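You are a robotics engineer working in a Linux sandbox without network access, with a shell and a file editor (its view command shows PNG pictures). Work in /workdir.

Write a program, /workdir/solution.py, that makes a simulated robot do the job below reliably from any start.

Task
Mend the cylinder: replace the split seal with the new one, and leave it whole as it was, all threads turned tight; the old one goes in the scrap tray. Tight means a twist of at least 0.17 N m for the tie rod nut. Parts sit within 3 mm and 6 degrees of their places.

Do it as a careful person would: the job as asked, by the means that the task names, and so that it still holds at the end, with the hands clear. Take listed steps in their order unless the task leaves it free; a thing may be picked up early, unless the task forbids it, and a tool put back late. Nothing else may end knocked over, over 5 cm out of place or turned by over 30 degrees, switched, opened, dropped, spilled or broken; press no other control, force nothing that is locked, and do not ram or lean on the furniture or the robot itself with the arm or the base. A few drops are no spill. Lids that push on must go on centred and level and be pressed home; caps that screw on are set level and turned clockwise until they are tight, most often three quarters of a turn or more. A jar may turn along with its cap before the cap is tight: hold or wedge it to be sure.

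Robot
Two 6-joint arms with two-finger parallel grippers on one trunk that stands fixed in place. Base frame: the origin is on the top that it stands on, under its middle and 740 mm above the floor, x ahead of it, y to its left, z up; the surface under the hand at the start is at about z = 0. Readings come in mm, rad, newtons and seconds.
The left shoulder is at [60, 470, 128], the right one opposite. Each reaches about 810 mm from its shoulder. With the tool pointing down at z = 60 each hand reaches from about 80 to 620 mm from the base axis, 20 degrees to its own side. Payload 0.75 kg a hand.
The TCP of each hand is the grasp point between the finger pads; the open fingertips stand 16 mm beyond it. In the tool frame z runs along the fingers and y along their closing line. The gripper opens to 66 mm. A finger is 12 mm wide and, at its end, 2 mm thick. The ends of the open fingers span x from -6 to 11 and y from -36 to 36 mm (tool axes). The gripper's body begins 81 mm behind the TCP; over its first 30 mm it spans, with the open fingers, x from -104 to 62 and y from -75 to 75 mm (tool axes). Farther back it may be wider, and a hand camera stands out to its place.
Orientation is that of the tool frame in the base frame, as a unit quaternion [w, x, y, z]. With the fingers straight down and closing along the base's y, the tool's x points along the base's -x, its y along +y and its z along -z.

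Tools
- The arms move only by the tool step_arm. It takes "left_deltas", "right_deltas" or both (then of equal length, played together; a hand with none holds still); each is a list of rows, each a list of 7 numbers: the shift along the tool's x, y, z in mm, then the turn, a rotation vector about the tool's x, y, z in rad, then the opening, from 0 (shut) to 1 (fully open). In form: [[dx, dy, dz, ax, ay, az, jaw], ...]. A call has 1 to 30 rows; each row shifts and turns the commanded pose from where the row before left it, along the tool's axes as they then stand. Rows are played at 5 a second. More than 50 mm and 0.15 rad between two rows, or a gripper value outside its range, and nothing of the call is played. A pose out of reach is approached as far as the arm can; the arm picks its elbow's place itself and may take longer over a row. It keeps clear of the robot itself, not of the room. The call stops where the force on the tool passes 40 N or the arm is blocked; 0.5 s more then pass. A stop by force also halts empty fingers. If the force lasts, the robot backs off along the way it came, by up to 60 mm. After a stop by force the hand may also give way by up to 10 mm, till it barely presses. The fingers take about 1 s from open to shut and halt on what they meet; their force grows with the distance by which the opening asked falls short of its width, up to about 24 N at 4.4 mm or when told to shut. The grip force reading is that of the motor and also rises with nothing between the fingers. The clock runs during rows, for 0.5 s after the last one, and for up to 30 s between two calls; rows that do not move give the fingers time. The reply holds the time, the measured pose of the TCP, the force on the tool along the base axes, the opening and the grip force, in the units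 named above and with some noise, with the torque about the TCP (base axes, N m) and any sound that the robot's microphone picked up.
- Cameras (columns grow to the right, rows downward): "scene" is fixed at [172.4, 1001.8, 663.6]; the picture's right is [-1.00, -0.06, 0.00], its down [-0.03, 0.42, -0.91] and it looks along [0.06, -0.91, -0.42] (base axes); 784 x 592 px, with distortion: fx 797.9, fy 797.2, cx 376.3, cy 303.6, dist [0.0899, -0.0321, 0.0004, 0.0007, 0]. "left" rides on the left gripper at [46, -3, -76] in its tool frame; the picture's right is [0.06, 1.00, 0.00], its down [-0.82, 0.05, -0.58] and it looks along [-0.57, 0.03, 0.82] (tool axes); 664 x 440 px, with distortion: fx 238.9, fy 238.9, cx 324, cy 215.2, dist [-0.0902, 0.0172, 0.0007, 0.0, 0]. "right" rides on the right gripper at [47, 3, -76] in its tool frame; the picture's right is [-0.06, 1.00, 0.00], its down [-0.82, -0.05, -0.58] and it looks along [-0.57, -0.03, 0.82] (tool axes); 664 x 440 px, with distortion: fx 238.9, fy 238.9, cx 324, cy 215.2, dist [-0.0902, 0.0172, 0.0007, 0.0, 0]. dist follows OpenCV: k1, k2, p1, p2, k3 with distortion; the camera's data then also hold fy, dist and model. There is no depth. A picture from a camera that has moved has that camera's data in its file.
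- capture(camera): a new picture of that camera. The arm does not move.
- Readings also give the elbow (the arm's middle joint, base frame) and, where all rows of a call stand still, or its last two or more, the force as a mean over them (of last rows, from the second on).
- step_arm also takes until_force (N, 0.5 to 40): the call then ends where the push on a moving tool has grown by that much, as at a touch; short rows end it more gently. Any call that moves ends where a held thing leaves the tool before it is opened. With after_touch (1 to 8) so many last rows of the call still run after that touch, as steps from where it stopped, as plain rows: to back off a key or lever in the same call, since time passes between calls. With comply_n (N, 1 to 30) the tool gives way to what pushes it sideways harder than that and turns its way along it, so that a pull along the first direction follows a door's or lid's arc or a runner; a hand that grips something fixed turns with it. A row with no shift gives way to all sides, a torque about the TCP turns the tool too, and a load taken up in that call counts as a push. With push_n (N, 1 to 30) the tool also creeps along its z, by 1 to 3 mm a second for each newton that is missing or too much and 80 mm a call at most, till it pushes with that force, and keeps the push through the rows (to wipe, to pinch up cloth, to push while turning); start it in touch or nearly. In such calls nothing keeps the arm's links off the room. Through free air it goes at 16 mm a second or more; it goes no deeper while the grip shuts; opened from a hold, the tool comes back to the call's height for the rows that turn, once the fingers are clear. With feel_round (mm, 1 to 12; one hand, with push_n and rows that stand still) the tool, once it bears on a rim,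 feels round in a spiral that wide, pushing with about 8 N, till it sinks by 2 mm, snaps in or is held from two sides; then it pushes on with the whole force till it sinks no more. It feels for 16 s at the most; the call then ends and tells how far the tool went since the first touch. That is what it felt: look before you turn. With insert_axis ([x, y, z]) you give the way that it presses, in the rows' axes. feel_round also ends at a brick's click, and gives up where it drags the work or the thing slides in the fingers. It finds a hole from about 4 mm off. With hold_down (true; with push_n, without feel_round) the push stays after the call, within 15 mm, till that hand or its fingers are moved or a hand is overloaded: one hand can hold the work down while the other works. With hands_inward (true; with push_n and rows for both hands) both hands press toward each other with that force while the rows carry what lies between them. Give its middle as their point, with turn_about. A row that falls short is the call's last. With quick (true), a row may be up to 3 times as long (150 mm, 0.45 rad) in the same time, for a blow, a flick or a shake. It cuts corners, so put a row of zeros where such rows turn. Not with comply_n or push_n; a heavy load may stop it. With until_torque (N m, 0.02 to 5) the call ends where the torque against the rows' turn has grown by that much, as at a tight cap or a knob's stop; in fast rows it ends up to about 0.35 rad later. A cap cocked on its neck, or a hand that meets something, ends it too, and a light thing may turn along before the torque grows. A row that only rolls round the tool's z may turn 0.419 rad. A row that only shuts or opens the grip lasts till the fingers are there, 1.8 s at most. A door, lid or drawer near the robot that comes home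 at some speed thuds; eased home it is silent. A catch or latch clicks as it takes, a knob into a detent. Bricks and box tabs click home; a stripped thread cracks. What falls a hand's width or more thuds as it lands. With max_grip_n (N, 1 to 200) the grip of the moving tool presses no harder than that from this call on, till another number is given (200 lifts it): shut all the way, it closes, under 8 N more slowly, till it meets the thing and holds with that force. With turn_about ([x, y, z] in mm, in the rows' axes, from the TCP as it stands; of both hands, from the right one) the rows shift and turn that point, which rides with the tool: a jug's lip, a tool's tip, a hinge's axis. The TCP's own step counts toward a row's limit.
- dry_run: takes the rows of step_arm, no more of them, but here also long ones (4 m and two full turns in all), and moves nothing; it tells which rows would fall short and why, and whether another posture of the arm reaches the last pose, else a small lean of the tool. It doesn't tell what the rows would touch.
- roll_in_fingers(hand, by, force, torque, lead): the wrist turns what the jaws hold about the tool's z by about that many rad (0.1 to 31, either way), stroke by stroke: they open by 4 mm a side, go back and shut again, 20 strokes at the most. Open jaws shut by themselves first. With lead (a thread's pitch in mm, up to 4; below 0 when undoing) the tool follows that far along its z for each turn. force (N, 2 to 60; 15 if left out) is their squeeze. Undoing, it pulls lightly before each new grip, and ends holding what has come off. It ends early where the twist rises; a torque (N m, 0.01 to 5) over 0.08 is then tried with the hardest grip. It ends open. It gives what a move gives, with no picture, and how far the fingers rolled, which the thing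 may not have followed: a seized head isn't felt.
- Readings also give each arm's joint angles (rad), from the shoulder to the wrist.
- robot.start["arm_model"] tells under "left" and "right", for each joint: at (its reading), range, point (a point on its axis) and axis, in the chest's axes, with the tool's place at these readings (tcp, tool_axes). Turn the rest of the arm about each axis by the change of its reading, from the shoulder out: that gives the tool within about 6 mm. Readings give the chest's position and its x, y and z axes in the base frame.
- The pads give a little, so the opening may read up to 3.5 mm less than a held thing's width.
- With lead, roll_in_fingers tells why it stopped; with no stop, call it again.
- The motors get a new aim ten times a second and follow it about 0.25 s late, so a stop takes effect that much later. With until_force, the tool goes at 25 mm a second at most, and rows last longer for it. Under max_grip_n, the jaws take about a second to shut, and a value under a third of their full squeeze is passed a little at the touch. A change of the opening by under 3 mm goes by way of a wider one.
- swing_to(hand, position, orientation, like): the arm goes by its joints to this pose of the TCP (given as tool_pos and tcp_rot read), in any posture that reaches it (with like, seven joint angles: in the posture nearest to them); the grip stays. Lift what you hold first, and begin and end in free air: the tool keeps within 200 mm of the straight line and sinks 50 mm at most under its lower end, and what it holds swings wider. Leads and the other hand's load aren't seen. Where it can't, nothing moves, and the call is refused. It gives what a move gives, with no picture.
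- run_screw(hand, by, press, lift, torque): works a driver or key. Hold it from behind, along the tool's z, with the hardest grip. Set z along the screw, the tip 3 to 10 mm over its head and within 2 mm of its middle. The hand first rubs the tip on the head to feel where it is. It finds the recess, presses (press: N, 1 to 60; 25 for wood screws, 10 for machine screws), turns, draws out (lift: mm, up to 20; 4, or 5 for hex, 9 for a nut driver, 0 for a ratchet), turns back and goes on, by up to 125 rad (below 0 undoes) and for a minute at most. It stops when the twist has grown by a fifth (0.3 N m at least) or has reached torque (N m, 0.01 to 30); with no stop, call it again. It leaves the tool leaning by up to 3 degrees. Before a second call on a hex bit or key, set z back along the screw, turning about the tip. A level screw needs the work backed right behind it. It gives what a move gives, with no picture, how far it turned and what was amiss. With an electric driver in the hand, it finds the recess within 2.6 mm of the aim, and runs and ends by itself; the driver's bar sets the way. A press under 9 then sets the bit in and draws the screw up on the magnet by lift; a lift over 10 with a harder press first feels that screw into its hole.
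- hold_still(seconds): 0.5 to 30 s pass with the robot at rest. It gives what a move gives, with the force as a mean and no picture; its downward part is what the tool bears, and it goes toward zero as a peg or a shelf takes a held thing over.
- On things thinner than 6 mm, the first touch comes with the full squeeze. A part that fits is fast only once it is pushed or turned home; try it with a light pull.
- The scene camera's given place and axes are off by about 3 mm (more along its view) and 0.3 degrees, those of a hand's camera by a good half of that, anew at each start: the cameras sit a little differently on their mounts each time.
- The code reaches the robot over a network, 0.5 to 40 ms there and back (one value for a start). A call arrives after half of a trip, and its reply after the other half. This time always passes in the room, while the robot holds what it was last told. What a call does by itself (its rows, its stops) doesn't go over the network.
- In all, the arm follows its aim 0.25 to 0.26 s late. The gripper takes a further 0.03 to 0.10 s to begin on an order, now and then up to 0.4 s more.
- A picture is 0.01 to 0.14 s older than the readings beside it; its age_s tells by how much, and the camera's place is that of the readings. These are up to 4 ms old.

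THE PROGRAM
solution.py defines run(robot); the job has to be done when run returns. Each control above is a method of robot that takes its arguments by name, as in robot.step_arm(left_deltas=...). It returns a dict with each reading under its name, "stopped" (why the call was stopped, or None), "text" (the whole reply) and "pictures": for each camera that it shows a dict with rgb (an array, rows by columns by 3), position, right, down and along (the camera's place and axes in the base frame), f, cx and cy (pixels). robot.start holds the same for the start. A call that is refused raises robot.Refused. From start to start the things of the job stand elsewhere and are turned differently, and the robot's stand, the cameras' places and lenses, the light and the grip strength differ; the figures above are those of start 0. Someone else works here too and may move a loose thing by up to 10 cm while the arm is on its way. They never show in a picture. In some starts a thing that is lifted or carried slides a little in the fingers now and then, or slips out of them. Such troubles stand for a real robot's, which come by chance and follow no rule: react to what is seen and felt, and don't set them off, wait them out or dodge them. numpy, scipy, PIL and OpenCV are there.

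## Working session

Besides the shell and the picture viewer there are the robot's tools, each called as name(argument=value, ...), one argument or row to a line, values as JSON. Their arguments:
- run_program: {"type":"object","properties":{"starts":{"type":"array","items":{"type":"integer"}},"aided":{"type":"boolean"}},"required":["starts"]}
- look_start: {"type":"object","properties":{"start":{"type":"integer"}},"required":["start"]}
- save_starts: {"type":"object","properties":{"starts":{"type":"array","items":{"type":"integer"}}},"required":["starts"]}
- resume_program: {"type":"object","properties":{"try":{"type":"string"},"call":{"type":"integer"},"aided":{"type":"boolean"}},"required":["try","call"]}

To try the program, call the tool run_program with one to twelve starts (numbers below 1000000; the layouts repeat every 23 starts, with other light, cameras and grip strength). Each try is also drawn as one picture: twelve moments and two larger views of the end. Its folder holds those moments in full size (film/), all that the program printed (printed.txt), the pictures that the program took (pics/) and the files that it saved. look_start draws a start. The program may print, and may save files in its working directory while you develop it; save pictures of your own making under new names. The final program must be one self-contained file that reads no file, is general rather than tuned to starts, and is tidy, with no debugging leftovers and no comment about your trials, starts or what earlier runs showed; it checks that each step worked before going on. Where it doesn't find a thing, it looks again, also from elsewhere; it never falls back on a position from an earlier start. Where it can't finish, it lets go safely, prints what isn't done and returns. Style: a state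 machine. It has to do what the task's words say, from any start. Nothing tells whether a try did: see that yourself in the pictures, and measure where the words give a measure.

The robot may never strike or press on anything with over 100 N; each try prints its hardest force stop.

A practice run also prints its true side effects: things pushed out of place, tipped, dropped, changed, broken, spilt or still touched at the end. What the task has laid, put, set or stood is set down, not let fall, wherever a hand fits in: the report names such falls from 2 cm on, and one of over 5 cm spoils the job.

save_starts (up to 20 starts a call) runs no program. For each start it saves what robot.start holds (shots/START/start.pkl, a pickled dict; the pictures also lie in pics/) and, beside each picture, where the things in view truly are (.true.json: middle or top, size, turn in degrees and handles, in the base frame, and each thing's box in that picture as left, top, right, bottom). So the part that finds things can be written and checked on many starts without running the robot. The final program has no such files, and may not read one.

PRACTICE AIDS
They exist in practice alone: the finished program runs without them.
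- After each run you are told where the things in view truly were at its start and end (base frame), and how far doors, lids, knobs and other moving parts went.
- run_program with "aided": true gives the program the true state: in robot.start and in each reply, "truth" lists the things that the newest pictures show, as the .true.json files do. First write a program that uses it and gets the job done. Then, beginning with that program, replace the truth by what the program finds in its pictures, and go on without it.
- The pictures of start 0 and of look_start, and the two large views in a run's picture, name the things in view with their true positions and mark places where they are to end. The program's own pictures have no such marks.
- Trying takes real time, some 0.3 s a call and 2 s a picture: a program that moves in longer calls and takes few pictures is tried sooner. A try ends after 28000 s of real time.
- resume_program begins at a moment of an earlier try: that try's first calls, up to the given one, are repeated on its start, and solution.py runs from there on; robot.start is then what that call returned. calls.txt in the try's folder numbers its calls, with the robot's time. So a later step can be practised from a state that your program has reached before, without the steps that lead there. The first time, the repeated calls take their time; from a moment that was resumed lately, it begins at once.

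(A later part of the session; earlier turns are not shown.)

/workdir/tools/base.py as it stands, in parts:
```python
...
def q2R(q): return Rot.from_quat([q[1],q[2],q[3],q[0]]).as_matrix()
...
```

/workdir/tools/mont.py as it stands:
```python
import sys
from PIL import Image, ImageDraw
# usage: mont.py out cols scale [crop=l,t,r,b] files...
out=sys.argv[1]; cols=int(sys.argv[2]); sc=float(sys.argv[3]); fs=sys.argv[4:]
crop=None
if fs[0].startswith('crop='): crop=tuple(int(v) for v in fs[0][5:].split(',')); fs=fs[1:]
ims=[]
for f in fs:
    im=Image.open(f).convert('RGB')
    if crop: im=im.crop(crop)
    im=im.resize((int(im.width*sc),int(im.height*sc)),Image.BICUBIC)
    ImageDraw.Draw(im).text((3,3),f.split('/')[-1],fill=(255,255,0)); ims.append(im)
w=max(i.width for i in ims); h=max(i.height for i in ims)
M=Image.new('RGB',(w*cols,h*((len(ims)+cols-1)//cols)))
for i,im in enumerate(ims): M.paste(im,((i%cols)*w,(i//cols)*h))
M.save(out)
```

run_program(
  starts=[3,8],
  aided=true,
)

```text
start 3: the program ran to its end; ended at 208 s after 255 calls; force stops 0; side effects: none; picture: runs/003_start3/film.png
truly, at the start (base frame, mm): piston rod middle [243.0, 0.0, 98.0], turned -90.0 degrees; new seal middle [76.0, -81.0, 7.0], turned 63.0 degrees; cylinder barrel middle [243.0, 0.0, 74.0], turned -90.0 degrees; cylinder head middle [237.0, 0.0, 129.0], turned -90.0 degrees; tie rod nut middle [215.0, 28.0, 143.0], turned -90.0 degrees; tie rod nut middle [271.0, 28.0, 143.0], turned -90.0 degrees; tie rod nut middle [215.0, -28.0, 143.0], turned -90.0 degrees; tie rod nut middle [271.0, -28.0, 143.0], turned -90.0 degrees; scrap tray top [243.0, -290.0, 4.0], turned -90.0 degrees; scrap tray middle [243.0, -290.0, 11.0], turned -90.0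 degrees; leaflet middle [537.0, 103.0, 133.0], turned -89.0 degrees; yellow-capped suction cup middle [68.0, -230.0, 22.0], turned -80.0 degrees
truly, at the end (base frame, mm): piston rod middle [243.0, 0.0, 98.0], turned -90.0 degrees; new seal middle [76.0, -81.0, 7.0], turned 63.0 degrees; cylinder barrel middle [243.0, 0.0, 74.0], turned -90.0 degrees; cylinder head middle [237.0, 0.0, 129.0], turned -90.0 degrees; tie rod nut middle [215.0, 28.0, 143.0], turned -90.0 degrees; tie rod nut middle [271.0, 28.0, 143.0], turned -90.0 degrees; tie rod nut middle [215.0, -28.0, 143.0], turned -90.0 degrees; tie rod nut middle [271.0, -28.0, 143.0], turned -90.0 degrees; scrap tray top [243.0, -290.0, 4.0], turned -90.0 degrees; yellow-capped suction cup middle [68.0, -230.0, 22.0], turned -80.0 degrees; scrap tray middle [243.0, -290.0, 11.0], turned -90.0 degrees; brass stem nut middle [278.0, 480.0, 7.0], turned -90.0 degrees; bellows cup middle [348.0, 480.0, 15.0], turned -90.0 degrees; brass stem nut middle [278.0, 545.0, 7.0], turned -90.0 degrees; bellows cup middle [348.0, 545.0, 15.0], turned -90.0 degrees; backing plate middle [206.0, 550.0, 16.0], turned -90.0 degrees
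foot_top_z': [132.0, 154.0]}, {'name': 'tie rod nut', 'centre': [215.0, -28.0, 143.0], 'size': [23.0, 22.0, 22.0], 'yaw': -90.0, 'tilt': 0, 'foot_top_z': [132.0, 154.0]}, {'name': 'tie rod nut', 'centre': [271.0, -28.0, 143.0], 'size': [23.0, 22.0, 22.0], 'yaw': -90.0, 'tilt': 0, 'foot_top_z': [132.0, 154.0]}, {'name': 'scrap tray', 'top': [243.0, -290.0, 4.0], 'size': [118.0, 98.0], 'yaw': -90.0}, {'name': 'brass stem nut', 'centre': [278.0, 480.0, 7.0], 'size': [26.0, 25.0, 14.0], 'yaw': -90.0, 'tilt': 0, 'foot_top_z': [0.0, 14.0]}, {'name': 'bellows cup', 'centre': [348.0, 480.0, 15.0], 'size': [28.0, 28.0, 30.0], 'yaw': -90.0, 'tilt': 0, 'foot_top_z': [0.0, 30.0]}, {'name': 'brass stem nut', 'centre': [278.0, 545.0, 7.0], 'size': [26.0, 25.0, 14.0], 'yaw': -90.0, 'tilt': 0, 'foot_top_z': [0.0, 14.0]}, {'name': 'scrap tray', 'centre': [243.0, -290.0, 11.0], 'size': [130.0, 110.0, 22.0], 'yaw': -90.0, 'tilt': 0, 'foot_top_z': [0.0, 22.0]}, {'name': 'bellows cup', 'centre': [348.0, 545.0, 15.0], 'size': [28.0, 28.0, 30.0], 'yaw': -90.0, 'tilt': 0, 'foot_top_z': [0.0, 30.0]}, {'name': 'backing plate', 'centre': [206.0, 550.0, 16.0], 'size': [216.0, 34.0, 8.0], 'yaw': -90.0, 'tilt': 0, 'foot_top_z': [12.0, 20.0]}, {'name': 'plate rest', 'centre': [206.0, 550.0, 6.0], 'size': [120.0, 50.0, 12.0], 'yaw': -90.0, 'tilt': 0, 'foot_top_z': [0.0, 12.0]}], 'pictures': {}}
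jaw t 191.6 cmd [ 243. -110.  130.] meas-cmd [ 2.8  1.  -5.6] rot(base,deg) [-1.05  0.24 -0.12] F [6.4, 12.2, 1.5] M [-0.38, 0.1, 0.05] w 0.0 g 20.3 stop None
jaw t 193.9 cmd [ 243. -110.  130.] meas-cmd [ 2.9  0.6 -5.4] rot(base,deg) [-1.13  0.   -0.12] F [5.0, 8.4, 0.3] M [-0.23, 0.16, 0.0] w 13.2 g 0.1 stop None
jaw t 196.3 cmd [ 243. -110.  130.] meas-cmd [ 2.1  0.9 -5.1] rot(base,deg) [-1.05  0.24 -0.12] F [3.0, 7.1, 0.4] M [-0.04, -0.04, -0.01] w 26.3 g 0.1 stop None
jaw t 198.6 cmd [ 243. -110.  130.] meas-cmd [ 2.3  0.6 -5. ] rot(base,deg) [-1.05  0.08 -0.12] F [4.5, 6.1, 0.1] M [-0.18, 0.14, 0.0] w 40.0 g 0.0 stop None
jaw t 200.9 cmd [ 243. -110.  130.] meas-cmd [ 1.5  1.  -4.8] rot(base,deg) [-0.89  0.24 -0.12] F [2.4, 3.5, -1.8] M [-0.07, -0.09, -0.01] w 52.9 g 0.0 stop None
jaw t 203.3 cmd [ 243. -110.  130.] meas-cmd [ 2.   0.8 -4.5] rot(base,deg) [-0.97  0.16 -0.12] F [2.9, 4.4, 0.1] M [-0.1, 0.17, -0.01] w 66.2 g 0.0 stop None
tilt t 208.2 cmd [183. -60.  80.] meas-cmd [ 3.3 -4.2  3. ] rot(base,deg) [-0.3  -0.2  -0.08] F [1.3, -9.8, 3.4] M [-0.17, 0.3, 0.08] w 66.2 g 0.1 stop None

start 8: the program ran to its end; ended at 208 s after 255 calls; force stops 0; side effects: none; picture: runs/003_start8/film.png
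truly, at the start (base frame, mm): piston rod middle [243.0, -100.0, 98.0], turned -90.0 degrees; new seal middle [102.0, -105.0, 7.0], turned -154.0 degrees; cylinder barrel middle [243.0, -100.0, 74.0], turned -90.0 degrees; cylinder head middle [237.0, -100.0, 129.0], turned -90.0 degrees; tie rod nut middle [215.0, -72.0, 143.0], turned -90.0 degrees; tie rod nut middle [271.0, -72.0, 143.0], turned -90.0 degrees; tie rod nut middle [215.0, -128.0, 143.0], turned -90.0 degrees; tie rod nut middle [271.0, -128.0, 143.0], turned -90.0 degrees; scrap tray top [243.0, -390.0, 4.0], turned -90.0 degrees; scrap tray middle [243.0, -390.0, 11.0], turned -90.0 degrees; bellows cup middle [348.0, 445.0, 15.0], turned -90.0 degrees; bellows cup middle [348.0, 510.0, 15.0], turned -90.0 degrees; brass stem nut middle [278.0, 445.0, 7.0], turned -90.0 degrees; brass stem nut middle [278.0, 510.0, 7.0], turned -90.0 degrees; backing plate middle [206.0, 450.0, 16.0], turned -90.0 degrees; bellows cup middle [348.0, 380.0, 15.0], turned -90.0 degrees
truly, at the end (base frame, mm): piston rod middle [243.0, -100.0, 98.0], turned -90.0 degrees; new seal middle [102.0, -105.0, 7.0], turned -154.0 degrees; cylinder barrel middle [243.0, -100.0, 74.0], turned -90.0 degrees; cylinder head middle [237.0, -100.0, 129.0], turned -90.0 degrees; tie rod nut middle [215.0, -72.0, 143.0], turned -90.0 degrees; tie rod nut middle [271.0, -72.0, 143.0], turned -90.0 degrees; tie rod nut middle [215.0, -128.0, 143.0], turned -90.0 degrees; tie rod nut middle [271.0, -128.0, 143.0], turned -90.0 degrees; yellow-capped suction cup middle [68.0, -330.0, 22.0], turned -80.0 degrees; scrap tray middle [243.0, -390.0, 11.0], turned -90.0 degrees; brass stem nut middle [278.0, 380.0, 7.0], turned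 -90.0 degrees; bellows cup middle [348.0, 380.0, 15.0], turned -90.0 degrees; brass stem nut middle [278.0, 445.0, 7.0], turned -90.0 degrees; bellows cup middle [348.0, 445.0, 15.0], turned -90.0 degrees; backing plate middle [206.0, 450.0, 16.0], turned -90.0 degrees; plate rest middle [206.0, 450.0, 6.0], turned -90.0 degrees
_z': [132.0, 154.0]}, {'name': 'tie rod nut', 'centre': [215.0, -128.0, 143.0], 'size': [23.0, 22.0, 22.0], 'yaw': -90.0, 'tilt': 0, 'foot_top_z': [132.0, 154.0]}, {'name': 'tie rod nut', 'centre': [271.0, -128.0, 143.0], 'size': [23.0, 22.0, 22.0], 'yaw': -90.0, 'tilt': 0, 'foot_top_z': [132.0, 154.0]}, {'name': 'scrap tray', 'top': [243.0, -390.0, 4.0], 'size': [118.0, 98.0], 'yaw': -90.0}, {'name': 'bellows cup', 'centre': [348.0, 380.0, 15.0], 'size': [28.0, 28.0, 30.0], 'yaw': -90.0, 'tilt': 0, 'foot_top_z': [0.0, 30.0]}, {'name': 'brass stem nut', 'centre': [278.0, 380.0, 7.0], 'size': [26.0, 25.0, 14.0], 'yaw': -90.0, 'tilt': 0, 'foot_top_z': [0.0, 14.0]}, {'name': 'bellows cup', 'centre': [348.0, 445.0, 15.0], 'size': [28.0, 28.0, 30.0], 'yaw': -90.0, 'tilt': 0, 'foot_top_z': [0.0, 30.0]}, {'name': 'brass stem nut', 'centre': [278.0, 445.0, 7.0], 'size': [26.0, 25.0, 14.0], 'yaw': -90.0, 'tilt': 0, 'foot_top_z': [0.0, 14.0]}, {'name': 'backing plate', 'centre': [206.0, 450.0, 16.0], 'size': [216.0, 34.0, 8.0], 'yaw': -90.0, 'tilt': 0, 'foot_top_z': [12.0, 20.0]}, {'name': 'scrap tray', 'centre': [243.0, -390.0, 11.0], 'size': [130.0, 110.0, 22.0], 'yaw': -90.0, 'tilt': 0, 'foot_top_z': [0.0, 22.0]}, {'name': 'plate rest', 'centre': [206.0, 450.0, 6.0], 'size': [120.0, 50.0, 12.0], 'yaw': -90.0, 'tilt': 0, 'foot_top_z': [0.0, 12.0]}], 'pictures': {}}
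jaw t 190.7 cmd [ 243. -210.  130.] meas-cmd [ 1.6  0.2 -4.2] rot(base,deg) [-1.22  0.24  0.05] F [3.6, 3.3, -2.2] M [0.07, -0.03, 0.02] w 0.0 g 19.3 stop None
jaw t 193.4 cmd [ 243. -210.  130.] meas-cmd [ 1.7  0.  -4.2] rot(base,deg) [-1.05  0.41  0.05] F [0.4, 1.3, 1.3] M [-0.18, 0.07, 0.02] w 12.8 g 0.1 stop None
jaw t 195.8 cmd [ 243. -210.  130.] meas-cmd [ 1.9  0.  -4.2] rot(base,deg) [-1.22  0.08  0.05] F [-0.1, -1.2, -0.9] M [0.02, 0.05, -0.03] w 26.1 g 0.0 stop None
jaw t 198.1 cmd [ 243. -210.  130.] meas-cmd [ 1.7 -0.1 -4.3] rot(base,deg) [-1.22  0.24  0.05] F [1.6, 3.6, 2.4] M [-0.24, 0.06, 0.0] w 40.2 g 0.0 stop None
jaw t 200.9 cmd [ 243. -210.  130.] meas-cmd [ 1.6 -0.1 -4.4] rot(base,deg) [-1.22  0.24 -0.12] F [0.6, 0.4, 1.0] M [-0.25, 0.06, -0.02] w 53.0 g 0.0 stop None
jaw t 203.2 cmd [ 243. -210.  130.] meas-cmd [ 2.2 -0.7 -4.4] rot(base,deg) [-1.3   0.    0.05] F [0.0, -0.4, 0.0] M [0.02, 0.06, -0.02] w 66.2 g 0.1 stop None
tilt t 208.2 cmd [ 183. -160.   80.] meas-cmd [ 2.5 -3.3 -0.1] rot(base,deg) [-0.59 -0.32 -0.02] F [1.4, -6.4, 4.2] M [-0.11, 0.23, 0.04] w 66.2 g 0.1 stop None
```

```bash
cd /workdir; python3 - <<'E'
import re
t=open('runs/003_start3/printed.txt').read().split('\n')
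for l in t[:2]: print(l[:l.find("'truth'")])
E
python3 -c "import matplotlib; print(matplotlib.__version__)"; pip list 2>/dev/null | head -30
cat > tools/an1.py <<'E'
import sys; sys.path.insert(0,'tools')
from base import *
np.set_printoptions(suppress=True,linewidth=200,precision=2)
st,log=pickle.load(open('runs/003_start3/log.pkl','rb'))
M=[e for e in log if e[0]=='move']
for i,e in enumerate(M[:122]):
    if i%40>25 : continue
    r=e[3]; p=np.array(r['right_tool_pos']); R=q2R(r['right_tcp_rot'])
    if i<30 or i>80: print(i,e[1],p-e[1],np.degrees(Rot.from_matrix(R@e[2].T).as_rotvec()),r['right_joint angles'],r['right_ft_force'])
E
python3 tools/an1.py
```

```text
{'stopped': None, 'text': 'every row is in reach', 'every row is in reach': '', 
{'stopped': None, 'text': 'right hand would fall short: row 1 (row 1: joint 5 at its end (1 is at the shoulder); short by 296.0 mm and 0.0 rad; no clear posture reaches the last pose from here)', 'right hand would fall short': 'row 1 (row 1: joint 5 at its end (1 is at the shoulder); short by 296.0 mm and 0.0 rad; no clear posture reaches the last pose from here)', 
0 [ 243. -200.  260.] [ 2.4  2.5 -3.7] [-0.8   0.57  0.  ] [0.972, -0.084, 0.0, 1.574, 0.002, 1.669, 0.972] [8.4, 9.1, 7.2]
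1 [ 244. -200.  260.] [ 1.1  2.2 -3.4] [-0.57  0.34  0.  ] [0.972, -0.089, 0.0, 1.58, 0.002, 1.663, 0.972] [8.3, 10.0, 6.8]
2 [ 245. -200.  260.] [ 0.1  2.1 -3.5] [-0.57  0.34  0.  ] [0.972, -0.089, 0.0, 1.58, 0.002, 1.663, 0.972] [5.2, 10.3, 6.4]
3 [ 246. -200.  260.] [ 0.   1.5 -3.9] [-0.57  0.34 -0.11] [0.969, -0.089, 0.0, 1.58, 0.002, 1.663, 0.969] [4.9, 8.3, 4.5]
4 [ 247. -200.  260.] [-0.2  0.9 -3.8] [-0.46  0.34 -0.11] [0.967, -0.089, 0.0, 1.581, 0.002, 1.663, 0.967] [0.9, 3.9, 1.1]
5 [ 248. -200.  260.] [-0.4  0.6 -3.6] [-0.46  0.34 -0.11] [0.963, -0.089, 0.0, 1.581, 0.002, 1.663, 0.965] [1.2, 4.4, 0.2]
6 [ 249. -200.  260.] [-0.7 -0.3 -3.7] [-0.46  0.34 -0.11] [0.962, -0.091, 0.0, 1.581, 0.002, 1.663, 0.962] [-1.1, 1.9, -2.9]
7 [ 250. -200.  260.] [-1.3 -0.4 -3.5] [-0.46  0.34 -0.11] [0.96, -0.091, 0.0, 1.58, 0.002, 1.663, 0.962] [-2.6, -3.4, -6.4]
8 [ 251. -200.  260.] [-2.2 -0.4 -3.1] [-0.34  0.34 -0.11] [0.96, -0.091, 0.0, 1.58, 0.002, 1.663, 0.96] [-1.1, -1.1, -3.5]
9 [ 252. -200.  260.] [-2.3 -0.7 -2.9] [-0.34  0.34 -0.11] [0.956, -0.091, 0.0, 1.58, 0.002, 1.662, 0.956] [-6.3, -3.8, -6.0]
10 [ 253. -200.  260.] [-2.6 -1.1 -2.8] [-0.34  0.34 -0.11] [0.955, -0.091, 0.0, 1.578, 0.0, 1.662, 0.955] [-3.2, -3.8, -4.5]
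11 [ 252. -200.  260.] [-1.5 -1.  -2.6] [-0.34  0.23 -0.11] [0.955, -0.091, 0.0, 1.578, 0.0, 1.662, 0.955] [-0.8, -1.7, -4.1]
12 [ 251. -200.  260.] [-0.4 -1.  -2.4] [-0.34  0.23 -0.11] [0.955, -0.091, 0.0, 1.578, 0.0, 1.662, 0.955] [-0.5, -0.5, -1.6]
13 [ 250. -200.  260.] [-0.1 -0.4 -2.2] [-0.34  0.23 -0.11] [0.956, -0.091, 0.0, 1.578, 0.0, 1.662, 0.958] [1.0, 0.7, -1.3]
14 [ 249. -200.  260.] [ 0.9 -0.4 -2.1] [-0.34  0.23 -0.11] [0.956, -0.091, 0.0, 1.576, 0.0, 1.662, 0.958] [1.4, 0.1, -0.3]
15 [ 248. -200.  260.] [ 0.7  0.5 -2.1] [-0.34  0.23 -0.11] [0.962, -0.091, 0.0, 1.576, 0.0, 1.662, 0.962] [2.6, 2.0, 1.1]
16 [ 247. -200.  260.] [ 1.4  0.7 -2. ] [-0.34  0.23 -0.11] [0.962, -0.091, 0.0, 1.576, 0.0, 1.662, 0.963] [3.1, 3.9, 2.5]
17 [ 246. -200.  260.] [ 1.1  1.4 -2. ] [-0.34  0.23 -0.11] [0.967, -0.091, 0.0, 1.576, 0.0, 1.662, 0.967] [5.3, 5.0, 3.2]
18 [ 245. -200.  260.] [ 1.6  1.8 -1.8] [-0.34  0.23  0.  ] [0.97, -0.091, 0.0, 1.578, 0.0, 1.662, 0.97] [6.0, 6.8, 3.7]
19 [ 244. -200.  260.] [ 2.5  1.8 -1.9] [-0.34  0.23  0.  ] [0.97, -0.091, 0.0, 1.578, 0.0, 1.662, 0.97] [6.5, 7.2, 4.2]
20 [ 243. -200.  260.] [ 2.2  2.1 -2.6] [-0.34  0.23  0.  ] [0.974, -0.093, 0.0, 1.58, 0.0, 1.662, 0.974] [7.5, 8.3, 5.2]
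21 [ 242. -200.  260.] [ 2.2  1.9 -3.2] [-0.46  0.34  0.  ] [0.976, -0.093, 0.0, 1.583, 0.0, 1.662, 0.976] [8.2, 9.1, 6.4]
22 [ 241. -200.  260.] [ 2.1  2.9 -3.5] [-0.46  0.34  0.  ] [0.979, -0.093, 0.0, 1.583, 0.0, 1.662, 0.979] [7.2, 10.3, 5.2]
23 [ 240. -200.  260.] [ 2.3  2.5 -3.5] [-0.46  0.34  0.  ] [0.981, -0.094, 0.0, 1.585, 0.0, 1.662, 0.981] [7.3, 9.8, 6.7]
24 [ 239. -200.  260.] [ 1.6  2.1 -3.5] [-0.57  0.34  0.  ] [0.984, -0.099, 0.0, 1.59, 0.0, 1.662, 0.984] [7.4, 10.0, 6.5]
25 [ 238. -200.  260.] [ 1.7  1.9 -3.4] [-0.57  0.34  0.  ] [0.988, -0.101, 0.0, 1.592, 0.0, 1.662, 0.986] [8.1, 10.4, 6.6]
81 [ 243. -200.  261.] [-1.1 -2.5  0.3] [ 0.23 -0.34  0.  ] [0.974, -0.119, 0.0, 1.595, -0.002, 1.66, 0.974] [-5.6, -8.9, -9.4]
82 [ 243. -200.  262.] [-0.8 -2.3  0.7] [ 0.34 -0.34  0.  ] [0.974, -0.117, 0.0, 1.59, -0.002, 1.662, 0.974] [-5.6, -9.3, -8.7]
83 [ 243. -200.  263.] [-0.9 -2.3 -0.1] [ 0.34 -0.34  0.  ] [0.974, -0.117, 0.0, 1.588, -0.002, 1.663, 0.974] [-4.3, -8.1, -9.2]
84 [ 243. -200.  264.] [-0.6 -2.  -0.1] [ 0.34 -0.34  0.  ] [0.974, -0.117, 0.0, 1.585, -0.002, 1.667, 0.974] [-5.7, -8.1, -8.0]
85 [ 243. -200.  265.] [-1.1 -2.3  0.1] [ 0.34 -0.34  0.  ] [0.976, -0.117, 0.0, 1.581, -0.002, 1.67, 0.974] [-5.0, -10.4, -8.6]
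86 [ 243. -200.  266.] [-1.1 -2.4 -0.1] [ 0.23 -0.34  0.  ] [0.976, -0.117, 0.0, 1.578, -0.002, 1.674, 0.974] [-5.2, -9.0, -8.8]
87 [ 243. -200.  267.] [-1.4 -2.3  0.3] [ 0.23 -0.34  0.  ] [0.976, -0.117, 0.0, 1.574, -0.002, 1.679, 0.976] [-5.6, -8.9, -8.1]
88 [ 243. -200.  268.] [-1.5 -2.5  0.4] [ 0.23 -0.34  0.  ] [0.977, -0.117, 0.0, 1.571, -0.002, 1.682, 0.976] [-4.6, -8.5, -8.9]
89 [ 243. -200.  269.] [-1.6 -2.6 -0.1] [ 0.23 -0.34  0.  ] [0.977, -0.117, 0.0, 1.567, -0.002, 1.686, 0.976] [-5.9, -8.9, -9.0]
90 [ 243. -200.  270.] [-2.  -2.3 -0.7] [ 0.11 -0.34  0.  ] [0.977, -0.117, 0.0, 1.566, -0.002, 1.688, 0.976] [-5.7, -9.7, -9.0]
91 [ 243. -200.  269.] [-2.  -2.2  0.5] [ 0.23 -0.34  0.  ] [0.977, -0.117, 0.0, 1.566, -0.002, 1.688, 0.976] [-4.7, -7.6, -7.6]
92 [ 243. -200.  268.] [-1.9 -2.1  1.6] [ 0.23 -0.34  0.  ] [0.977, -0.115, 0.0, 1.566, -0.002, 1.688, 0.976] [-2.1, -4.5, -3.3]
93 [ 243. -200.  267.] [-1.9 -2.   2.7] [ 0.23 -0.34  0.  ] [0.977, -0.115, 0.0, 1.566, -0.002, 1.688, 0.976] [-2.2, -4.5, -2.0]
94 [ 243. -200.  266.] [-1.6 -1.9  3.5] [ 0.34 -0.34  0.  ] [0.977, -0.115, 0.0, 1.564, -0.002, 1.686, 0.976] [-1.0, -3.7, 0.8]
95 [ 243. -200.  265.] [-1.2 -1.2  4.3] [ 0.34 -0.46  0.  ] [0.977, -0.115, 0.0, 1.566, -0.002, 1.682, 0.976] [1.1, 1.2, 4.8]
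96 [ 243. -200.  264.] [-0.9 -0.7  4.9] [ 0.46 -0.46  0.  ] [0.977, -0.115, 0.0, 1.566, -0.002, 1.679, 0.976] [2.2, 3.1, 7.8]
97 [ 243. -200.  263.] [-1.  -0.9  4.2] [ 0.46 -0.46  0.  ] [0.977, -0.115, 0.0, 1.573, -0.002, 1.674, 0.976] [2.9, 2.6, 6.8]
98 [ 243. -200.  262.] [-1.  -0.6  3.9] [ 0.46 -0.46  0.  ] [0.977, -0.115, 0.0, 1.576, -0.002, 1.669, 0.976] [3.8, 2.6, 7.2]
99 [ 243. -200.  261.] [-0.8 -0.8  3.6] [ 0.34 -0.46  0.  ] [0.977, -0.115, 0.0, 1.581, -0.002, 1.665, 0.976] [2.1, 4.5, 6.0]
100 [ 243. -200.  260.] [-0.8 -0.9  4.3] [ 0.34 -0.34  0.  ] [0.977, -0.115, 0.0, 1.583, -0.002, 1.665, 0.976] [1.4, 3.4, 6.8]
101 [ 243. -200.  259.] [-0.7 -0.5  4.7] [ 0.34 -0.46  0.  ] [0.977, -0.115, 0.0, 1.583, -0.002, 1.663, 0.976] [1.7, 2.9, 7.3]
102 [ 243. -200.  258.] [-0.7 -0.7  4.2] [ 0.34 -0.34  0.  ] [0.977, -0.115, 0.0, 1.588, -0.002, 1.658, 0.976] [2.0, 4.9, 7.1]
103 [ 243. -200.  257.] [-0.9 -0.7  4.2] [ 0.34 -0.34  0.  ] [0.977, -0.115, 0.0, 1.592, -0.002, 1.656, 0.976] [1.6, 2.8, 6.0]
104 [ 243. -200.  256.] [-0.6 -0.7  3.4] [ 0.34 -0.46  0.  ] [0.977, -0.115, 0.0, 1.599, -0.002, 1.651, 0.976] [1.9, 3.5, 5.3]
105 [ 243. -200.  255.] [-0.6 -0.7  4.2] [ 0.34 -0.46  0.  ] [0.977, -0.115, 0.0, 1.599, -0.002, 1.649, 0.976] [1.7, 4.0, 6.1]
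120 [ 243. -200.  260.] [-1.4 -1.9 -2.3] [-0.11 -0.11  0.  ] [0.977, -0.113, 0.0, 1.602, -0.002, 1.655, 0.976] [-4.5, -6.8, -8.3]
121 [ 243.69 -198.36  240.66] [-0.39 -1.14  5.84] [ 0.63 -0.63  0.2 ] [0.977, -0.106, 0.0, 1.63, -0.002, 1.618, 0.97] [0.5, 1.4, 5.7]Traceback (most recent call last):
  File "<string>", line 1, in <module>
    import matplotlib; print(matplotlib.__version__)
    ^^^^^^^^^^^^^^^^^
ModuleNotFoundError: No module named 'matplotlib'
```

```bash
cd /workdir; P=runs/003_start8/pics; L=($(ls $P/*_right.png)); echo ${#L[@]}; python3 tools/mont.py v/a.png 3 0.75 ${L[1]} ${L[5]} ${L[9]} ${L[20]} ${L[23]} ${L[25]} ${L[29]} ${L[30]} ${L[31]}; python3 tools/mont.py v/b.png 2 1 $(ls $P/*_scene.png | tail -1) $(ls runs/003_start3/pics/*_scene.png | tail -1)
```

```text
32
```

View /workdir/v/a.png

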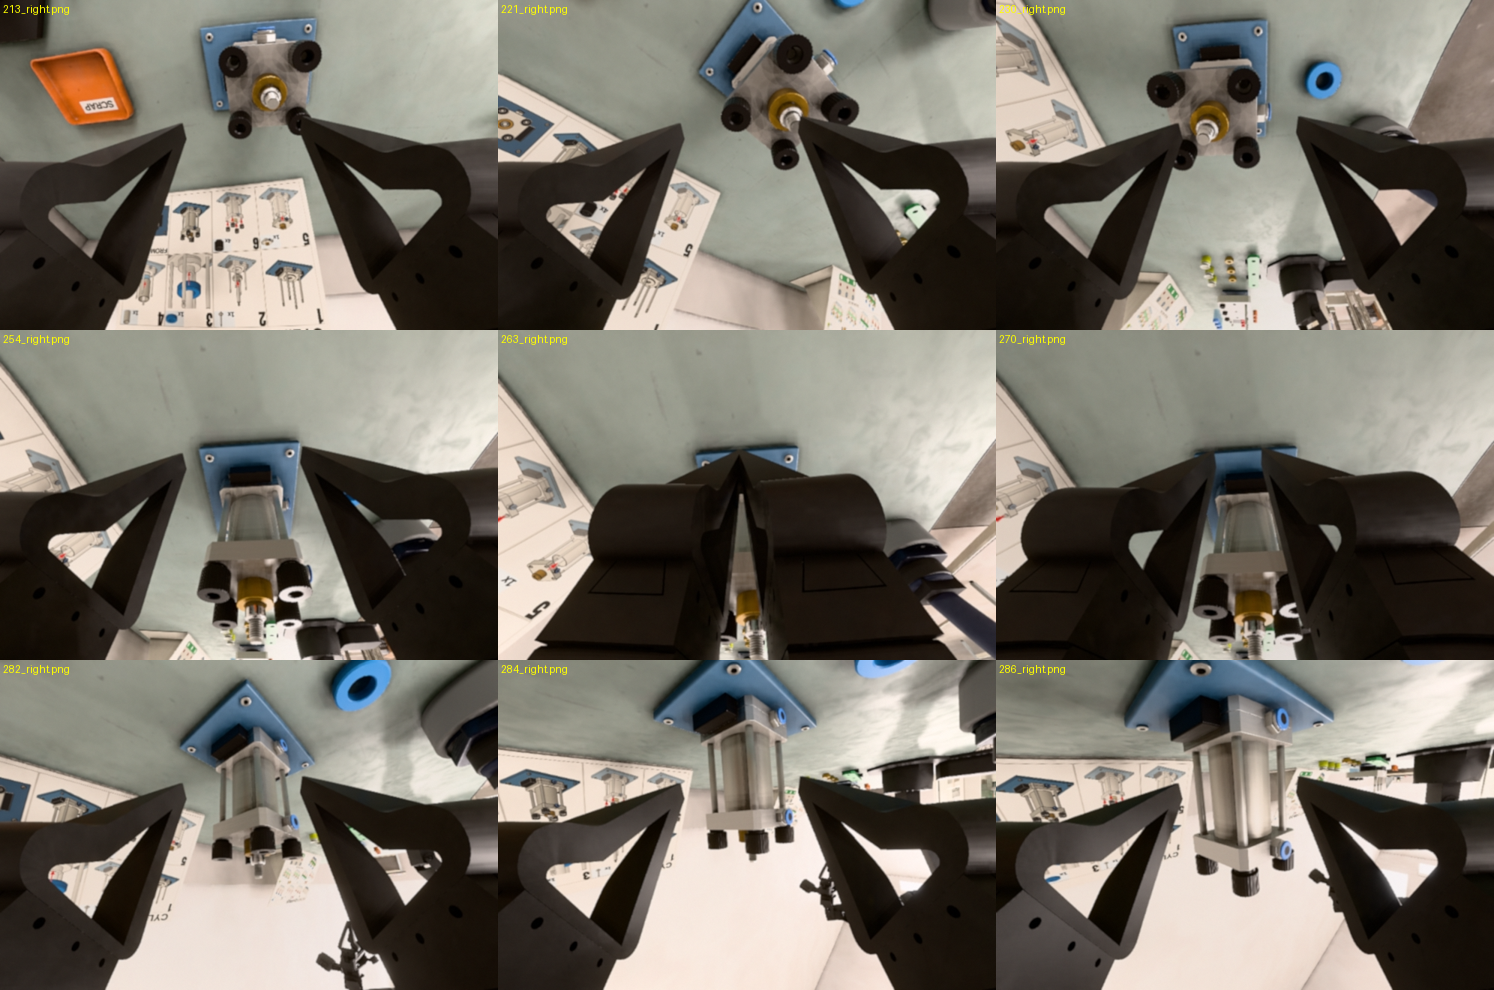

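View /workdir/v/b.png

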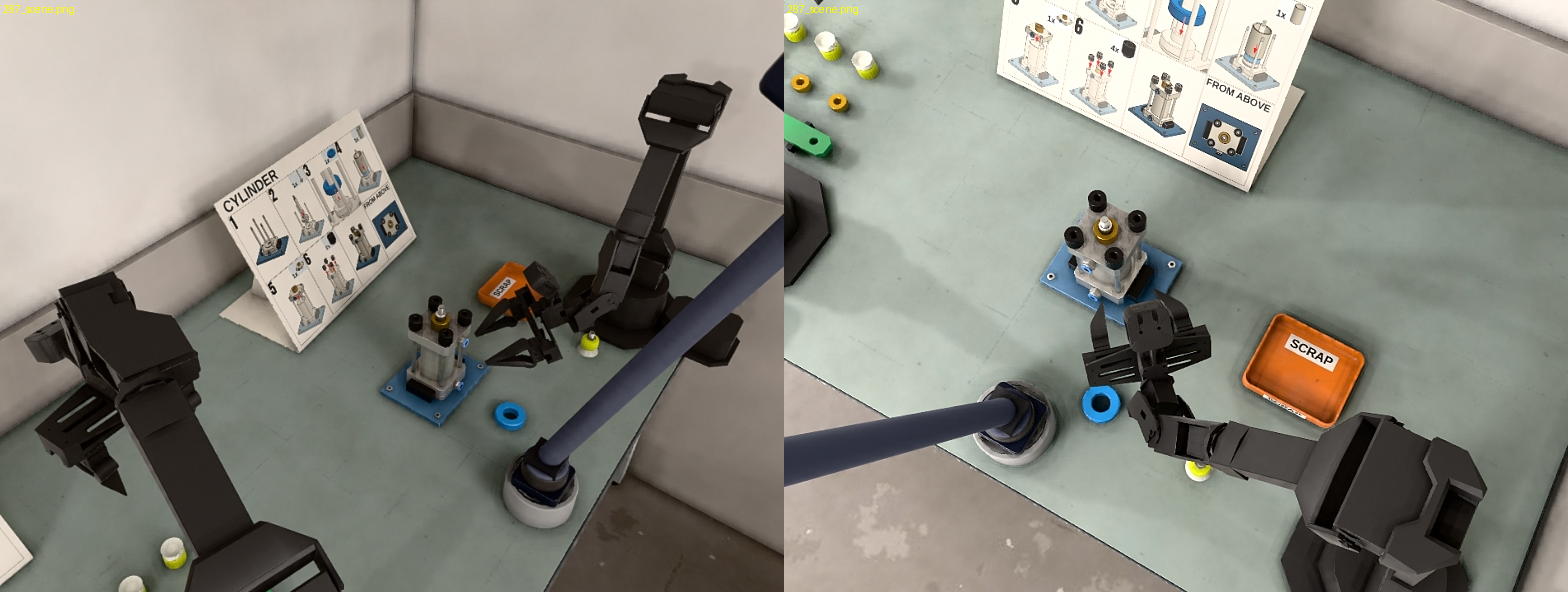

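```bash
cd /workdir; cat > tools/kin.py <<'E'
from base import *
import cv2
def rod(v): return cv2.Rodrigues(np.asarray(v,float))[0]
def logR(R): return Rot.from_matrix(R).as_rotvec()
class Kin:
    def __init__(s,start,side):
        m=start['arm_model'][side]; k=[i for i,a in enumerate(m['axis']) if np.linalg.norm(a)>.5]; s.k=k
        C=np.array(start['chest position'])
        s.q0=np.array(m['at'])[k]; s.pt=np.array(m['point'])[k]+[0,0,C[2]]; ax=np.array(m['axis'])[k]; s.ax=ax/np.linalg.norm(ax,axis=1)[:,None]
        s.p0=np.array(m['tcp'])+[0,0,C[2]]; U,_,V=np.linalg.svd(np.array(m['tool_axes']).T); s.R0=U@V
    def fk(s,q,jac=False):
        R=np.eye(3); t=np.zeros(3); A=[];P=[]
        for a,p,d in zip(s.ax,s.pt,q-s.q0):
            A.append(R@a); P.append(R@p+t)
            r=rod(a*d); t=t+R@(p-r@p); R=R@r
        p=R@s.p0+t; R=R@s.R0
        if not jac: return p,R
        A=np.array(A);P=np.array(P)
        return p,R,np.vstack([np.cross(A,p-P).T,A.T])
    def ik(s,p,R,q):
        q=np.array(q,float)
        for _ in range(30):
            pp,RR,J=s.fk(q,True); e=np.r_[p-pp,logR(R@RR.T)]
            W=np.r_[1,1,1,200,200,200]
            d=np.linalg.lstsq(J*W[:,None],e*W,rcond=None)[0]; q+=d.clip(-.3,.3)
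            if abs(d).max()<1e-6: break
        return q
E
cat > tools/an2.py <<'E'
import sys; sys.path.insert(0,'tools')
from kin import *
np.set_printoptions(suppress=True,linewidth=200,precision=2)
for run in ['003_start3','003_start8']:
    st,log=pickle.load(open(f'runs/{run}/log.pkl','rb'))
    K=Kin(st,'right')
    M=[e for e in log if e[0]=='move']
    E=[];QC=[];QM=[];TAU=[]
    for e in M:
        r=e[3]; q=np.array(r['right_joint angles'])[K.k]; p=np.array(r['right_tool_pos']); R=q2R(r['right_tcp_rot'])
        pp,RR,J=K.fk(q,True); E.append(np.r_[p-pp,np.degrees(logR(R@RR.T))])
        QC.append(K.ik(e[1],e[2],q)); QM.append(K.ik(p,R,q))
        TAU.append(J.T@np.r_[np.array(r['right_ft_force'])/1000,r['right_moment']])
    E=np.array(E); QC=np.array(QC); QM=np.array(QM); TAU=np.array(TAU)
    print('fk err mean',E.mean(0),'sd',E.std(0),'max',abs(E).max(0))
    D=(QM-QC)*1000; dq=np.diff(QM,axis=0,prepend=QM[:1])*1000
    for j in range(6):
        sel=np.arange(len(D))<182
        up=D[(dq[:,j]>8)&sel,j]; dn=D[(dq[:,j]<-8)&sel,j]
        up2=D[(dq[:,j]>1)&(dq[:,j]<4)&sel,j]; dn2=D[(dq[:,j]<-1)&(dq[:,j]>-4)&sel,j]
        c=np.polyfit(D[:,j],TAU[:,j],1)
        print(j,'up %.1f±%.1f dn %.1f±%.1f | small up %.1f±%.1f dn %.1f±%.1f'%(up.mean(),up.std(),dn.mean(),dn.std(),up2.mean(),up2.std(),dn2.mean(),dn2.std()),'tau/D',c*[1000,1],'res',np.std(TAU[:,j]-np.polyval(c,D[:,j]))/c[0])
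    print(np.c_[dq,D][122:140].round(0))
    print(np.c_[QM,D][182:].round(1)[::2])
E
python3 tools/an2.py
```

```text
fk err mean [-0.    0.01  0.05  0.02 -0.   -0.  ] sd [0.25 0.22 0.29 0.07 0.06 0.06] max [0.7  0.57 0.84 0.18 0.18 0.19]
0 up -3.9±2.1 dn 4.7±2.8 | small up -0.8±1.7 dn 3.6±1.9 tau/D [49.65 -0.08] res 5.044145570586776
1 up -14.8±2.6 dn 17.4±3.0 | small up -6.6±8.7 dn 10.9±9.2 tau/D [-12.07   0.3 ] res -84.94003753666283
2 up -8.9±4.5 dn 13.5±3.8 | small up -4.9±3.6 dn 10.7±5.0 tau/D [235.25  -0.17] res 8.499704416623825
3 up -6.3±2.8 dn 0.6±2.7 | small up -1.5±1.5 dn -2.3±1.7 tau/D [0.44 0.01] res 422.9173247865621
4 up -8.7±3.7 dn 5.4±3.0 | small up -4.6±4.0 dn 0.2±3.3 tau/D [-132.41   -0.2 ] res -11.324560094874668
5 up -4.7±3.4 dn 3.8±4.5 | small up 0.0±3.3 dn 4.4±2.4 tau/D [ 3.56 -0.  ] res 8.377779502083152
[[   9.    2.    7.    7.  -12.    1.   -4.    4.   -7.   -2.    8.   -4.]
 [   9.  -56.  120.   17.  -84.   46.   -3.   19.  -12.   -7.   10.   -5.]
 [ -18.   36.  -89.  -12.   77.  -49.    4.  -17.   15.   -0.   -7.    4.]
 [  30.  -45.   58.  -13.    4.   30.   -0.   12.   -9.   -3.    1.   -4.]
 [-274.    6.   16.  159. -116. -330.    2.  -15.    5.   -4.    1.   -2.]
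 [ 240.   21.  -59. -158.   94.  313.   -6.  -17.   12.    6.   -7.   -4.]
 [  -6.    2.   -3.    4.    6.    4.    5.   -8.   -2.   -2.   -3.    8.]
 [   4.  164. -207.    4.  134.   27.    3.  -15.   15.   -8.  -10.    1.]
 [   1. -119.  170.  -16. -122.  -34.   -1.   21.  -13.   -1.    5.    2.]
 [   8.    3.    4.   -3.   -1.   16.   -5.  -10.   -5.   -2.   -4.   -5.]
 [ -43.   61.   34.  100.  -85.  -43.   -2.  -14.   -6.   -6.    1.   -4.]
 [  39.  -63.  -12.  -82.   63.   41.   -4.   20.   10.    1.  -11.   -3.]
 [  14.  -24.   -1.  -40.    3.   34.   -4.   22.   -1.    2.   -4.   -4.]
 [ -54.  100.  -66.   61.   -4. -126.    3.  -11.    8.   -3.   -3.    4.]
 [  28.  -60.   32.  -16.   27.   82.   -2.   22.  -11.    1.   -3.   -7.]
 [  16.  -25.   59.  -16.  -52.  -24.   -5.   21.  -16.    3.   12.   -1.]
 [  61.   -1. -134.  -42.   77.  196.    2.   -3.   12.   -1.  -11.   -1.]
 [ -67.   -0.   82.   43.  -32. -187.    8.    1.  -15.   -6.    5.   10.]]
[[  1.2   0.5   0.9  -0.    1.8   1.2  -4.4 -14.7  13.7  -6.5   0.6  -7.8]
 [  1.2   0.5   1.   -0.    1.7   1.2  -2.6  13.3   2.3  -6.5   3.4  -5.3]
 [  1.1   0.5   1.   -0.    1.7   0.3   5.7  14.7 -22.7  -7.4  14.8   3.8]
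 [  1.2   0.5   0.9  -0.    1.8  -0.4   5.5  -0.4  -7.2  -7.2   6.2   4.9]
 [  1.2   0.5   1.   -0.    1.7  -0.4  -1.3  22.7  -9.6  -7.5   3.7  -1.2]
 [  1.1   0.5   1.   -0.    1.7  -1.3   5.7  28.6 -25.2  -9.4  20.2   4. ]
 [  1.2   0.5   0.8  -0.    1.8  -0.    6.2   7.5 -20.6  -9.1  14.2  -6.8]
 [  1.2   0.5   1.   -0.    1.7   0.   -0.6  29.8  -2.   -9.7  -0.6  -5.3]
 [  1.1   0.5   1.   -0.    1.7   1.9   6.1  26.7 -34.1  -8.4  19.1   1.8]
 [  1.1   0.2   1.4  -0.    1.6  -0.5   6.7  24.6 -12.4  -6.9   4.8  11.3]
 [  1.2   0.1   1.7  -0.    1.3   0.2  -1.   18.7  -9.9  -6.7   7.9  -2.3]
 [  1.1   0.2   1.6  -0.    1.3  -0.5  -6.5  27.7 -19.5  -3.6  13.9  -6.4]
 [  1.1   0.2   1.6  -0.    1.3  -0.5  -2.8  23.5 -13.7  -4.7   8.4   0.5]
 [  1.1   0.2   1.6  -0.    1.3  -0.5  -1.3  22.  -12.1  -9.3   7.8   3.3]
 [  1.1   0.2   1.6  -0.    1.3  -0.5  -1.4  21.8 -12.9  -4.7   9.4   1.9]
 [  1.1   0.2   1.6  -0.    1.3  -0.5  -0.9  20.3 -11.2  -7.3   7.9   3.1]
 [  1.1   0.2   1.6  -0.    1.3  -0.5  -0.6  19.3 -10.5  -3.4   7.    2.4]
 [  1.1   0.2   1.6  -0.    1.3  -0.5  -1.   19.6 -11.9  -5.3   8.7   2.5]
 [  1.5  -0.1   2.5  -1.8   0.5   2.2  -6.3 -14.3 -13.1  24.3  -1.3 -22.7]]
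fk err mean [ 0.06 -0.07 -0.11 -0.02 -0.02 -0.  ] sd [0.27 0.22 0.26 0.06 0.07 0.07] max [0.76 0.66 0.95 0.2  0.2  0.19]
0 up 0.4±2.1 dn 8.6±2.1 | small up 1.2±1.4 dn 7.0±1.9 tau/D [41.38 -0.19] res 4.864275343383665
1 up -3.3±2.4 dn 26.5±2.7 | small up 2.5±6.1 dn 21.9±9.4 tau/D [-5.55  0.17] res -132.43154592546304
2 up -9.2±3.2 dn 7.7±3.8 | small up -8.2±5.2 dn 3.0±4.1 tau/D [258.04   0.93] res 5.579454492345858
3 up -11.8±2.8 dn -3.9±2.6 | small up -4.9±2.4 dn -5.5±0.8 tau/D [-4.39 -0.04] res -36.34690228393494
4 up -4.0±2.8 dn 9.1±3.0 | small up 3.7±2.8 dn 7.5±3.8 tau/D [-58.81   0.31] res -22.037411758695107
5 up -1.6±2.3 dn 8.3±3.4 | small up 3.3±2.0 dn 7.6±3.4 tau/D [ 1.91 -0.01] res 13.934349988530135
[[  14.   -1.    7.    1.  -15.    4.    2.   10.   -4.   -9.    6.    4.]
 [   8.  -52.  115.   22.  -83.   41.    2.   28.  -13.  -10.    9.   -1.]
 [ -19.   37.  -93.  -12.   79.  -46.    8.   -7.   11.   -3.   -5.   10.]
 [  26.  -37.   59.   -9.    3.   26.    0.   29.  -12.   -1.    3.   -1.]
 [-265.    1.   10.  144. -114. -320.   11.   -2.   -5.  -17.    4.   10.]
 [ 234.   22.  -58. -152.   95.  305.   -1.   -2.    3.   -1.   -3.    0.]
 [  -2.    2.   -2.    1.    6.    2.   13.    6.  -10.  -12.    2.    9.]
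 [  -3.  160. -201.   11.  134.   22.    3.   -5.   13.  -12.   -6.   -2.]
 [   7. -122.  175.  -18. -120.  -23.    6.   28.  -10.   -7.   10.    8.]
 [   4.    2.    7.   -0.   -5.   10.   -2.   -3.    1.   -4.   -3.   -4.]
 [ -37.   65.   26.   98.  -78.  -32.    8.   -4.   -8.  -12.   10.    8.]
 [  33.  -67.  -14.  -78.   64.   31.   -1.   27.    7.   -0.   -1.   -2.]
 [  16.  -29.   -1.  -42.    1.   35.    1.   24.   -4.   -2.    4.   -1.]
 [ -52.  105.  -61.   55.   -4. -124.    9.   -4.   11.  -14.    5.    9.]
 [  20.  -57.   33.   -8.   17.   81.   -3.   31.   -8.   -1.   -4.   -4.]
 [  21.  -24.   59.  -23.  -50.  -22.    1.   30.  -13.   -6.   12.    5.]
 [  59.   -2. -136.  -38.   81.  192.    5.    6.   13.   -7.   -6.    0.]
 [ -65.    0.   87.   44.  -35. -183.   12.   11.   -8.  -11.    6.   15.]]
[[  1.1   0.1   1.4  -0.    1.6   1.1   0.4  -2.    4.3 -10.    3.7  -1.9]
 [  1.2   0.1   1.5  -0.    1.5   1.2   3.   23.5  -8.4 -12.4   3.6   1.7]
 [  1.    0.1   1.5  -0.    1.5   0.2   3.3   1.6 -10.2 -10.    8.5   4.6]
 [  1.1   0.1   1.4  -0.    1.6  -0.5   8.9  12.6  -3.3  -9.8   6.2  12.3]
 [  1.2   0.1   1.5  -0.    1.5  -0.4   0.2  22.5 -15.2 -10.   11.4  -1.2]
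 [  1.    0.1   1.5  -0.    1.5  -1.4   3.6   3.1 -21.1  -8.2  18.7   3.3]
 [  1.1   0.1   1.4  -0.    1.6  -0.1   6.7  12.3 -11.1  -9.5  10.8  -1.9]
 [  1.2   0.1   1.5  -0.    1.5  -0.   -0.2  24.3 -20.6 -11.4   8.2  -2.3]
 [  1.    0.1   1.5  -0.    1.5   1.8   8.1   4.  -18.6  -7.9  13.6   5.1]
 [  1.   -0.1   1.7  -0.    1.6  -0.6  11.3  31.2 -15.4 -10.4   4.5  13.6]
 [  1.1  -0.1   2.1  -0.    1.2   0.1  -0.4  26.1 -12.2  -7.2  10.8  -1.2]
 [  1.   -0.1   2.   -0.    1.2  -0.6   1.2  21.4  -8.5  -9.3   7.    0.8]
 [  1.   -0.1   2.   -0.    1.2  -0.6   1.7  20.8  -8.6  -9.2   7.6   4.1]
 [  1.   -0.1   2.   -0.    1.2  -0.6  -1.3  20.   -7.7  -5.1   6.8  -0.4]
 [  1.   -0.1   2.   -0.    1.2  -0.6   2.   19.8  -7.4 -11.7   5.9   5.2]
 [  1.   -0.1   2.   -0.    1.2  -0.6   0.9  20.3  -7.7  -9.2   7.2   3.3]
 [  1.   -0.1   2.   -0.    1.2  -0.6   1.2  20.3  -7.3  -9.2   6.8   6.3]
 [  1.   -0.1   2.   -0.    1.2  -0.6   1.2  19.   -5.8 -13.8   5.4   5.2]
 [  1.5  -0.5   2.8  -1.7   0.5   2.1  -6.4  -5.2 -11.6  29.5  -2.7 -30.6]]
```

```bash
cd /workdir; cat > tools/zoom.py <<'E'
import cv2, numpy as np
def zoom(rgb,box,sc,gamma=1.0,grid=10,draw=None):
    l,t,r,b=box
    im=(255*(rgb[t:b,l:r]/255.)**gamma).astype(np.uint8)
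    im=cv2.resize(im,None,fx=sc,fy=sc,interpolation=cv2.INTER_CUBIC)[:,:,::-1].copy()
    f=lambda u,v:(int(round(((u-l)+.5)*sc-.5)),int(round(((v-t)+.5)*sc-.5)))
    if grid:
        for u in range((l//grid+1)*grid,r,grid):
            cv2.line(im,f(u,t),f(u,t+1.5),(0,255,255),1)
            if u%(2*grid)==0: cv2.putText(im,str(u),(f(u,t)[0]-12,22),0,.4,(0,255,255))
            for v in range((t//grid+1)*grid,b,grid): cv2.circle(im,f(u,v),1,(0,255,255),-1)
        for v in range((t//grid+1)*grid,b,grid):
            if v%(2*grid)==0: cv2.putText(im,str(v),(0,f(l,v)[1]+4),0,.4,(0,255,255))
    for pts,col in (draw or []):
        for u,v in pts:
            if np.isfinite(u+v) and abs(u)<5000 and abs(v)<5000: cv2.circle(im,f(u,v),1,col,-1)
    return im
def tile(ims,cols,name):
    h=max(i.shape[0] for i in ims); w=max(i.shape[1] for i in ims)
    M=np.zeros((h*((len(ims)+cols-1)//cols),w*cols,3),np.uint8)
    for k,i in enumerate(ims): M[(k//cols)*h:(k//cols)*h+i.shape[0],(k%cols)*w:(k%cols)*w+i.shape[1]]=i
    cv2.imwrite(name,M)
E
python3 - <<'E'
import sys; sys.path.insert(0,'tools')
from zoom import *; import pickle
st,log=pickle.load(open('runs/003_start3/log.pkl','rb'))
P=[e[1] for e in log if e[0]=='pic']
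print(len(P))
tile([zoom(P[i]['rgb'],(100,135,420,400),2.5,0.45,20) for i in (22,24,27,30)],2,'v/a.png')
E
```

```text
31
```

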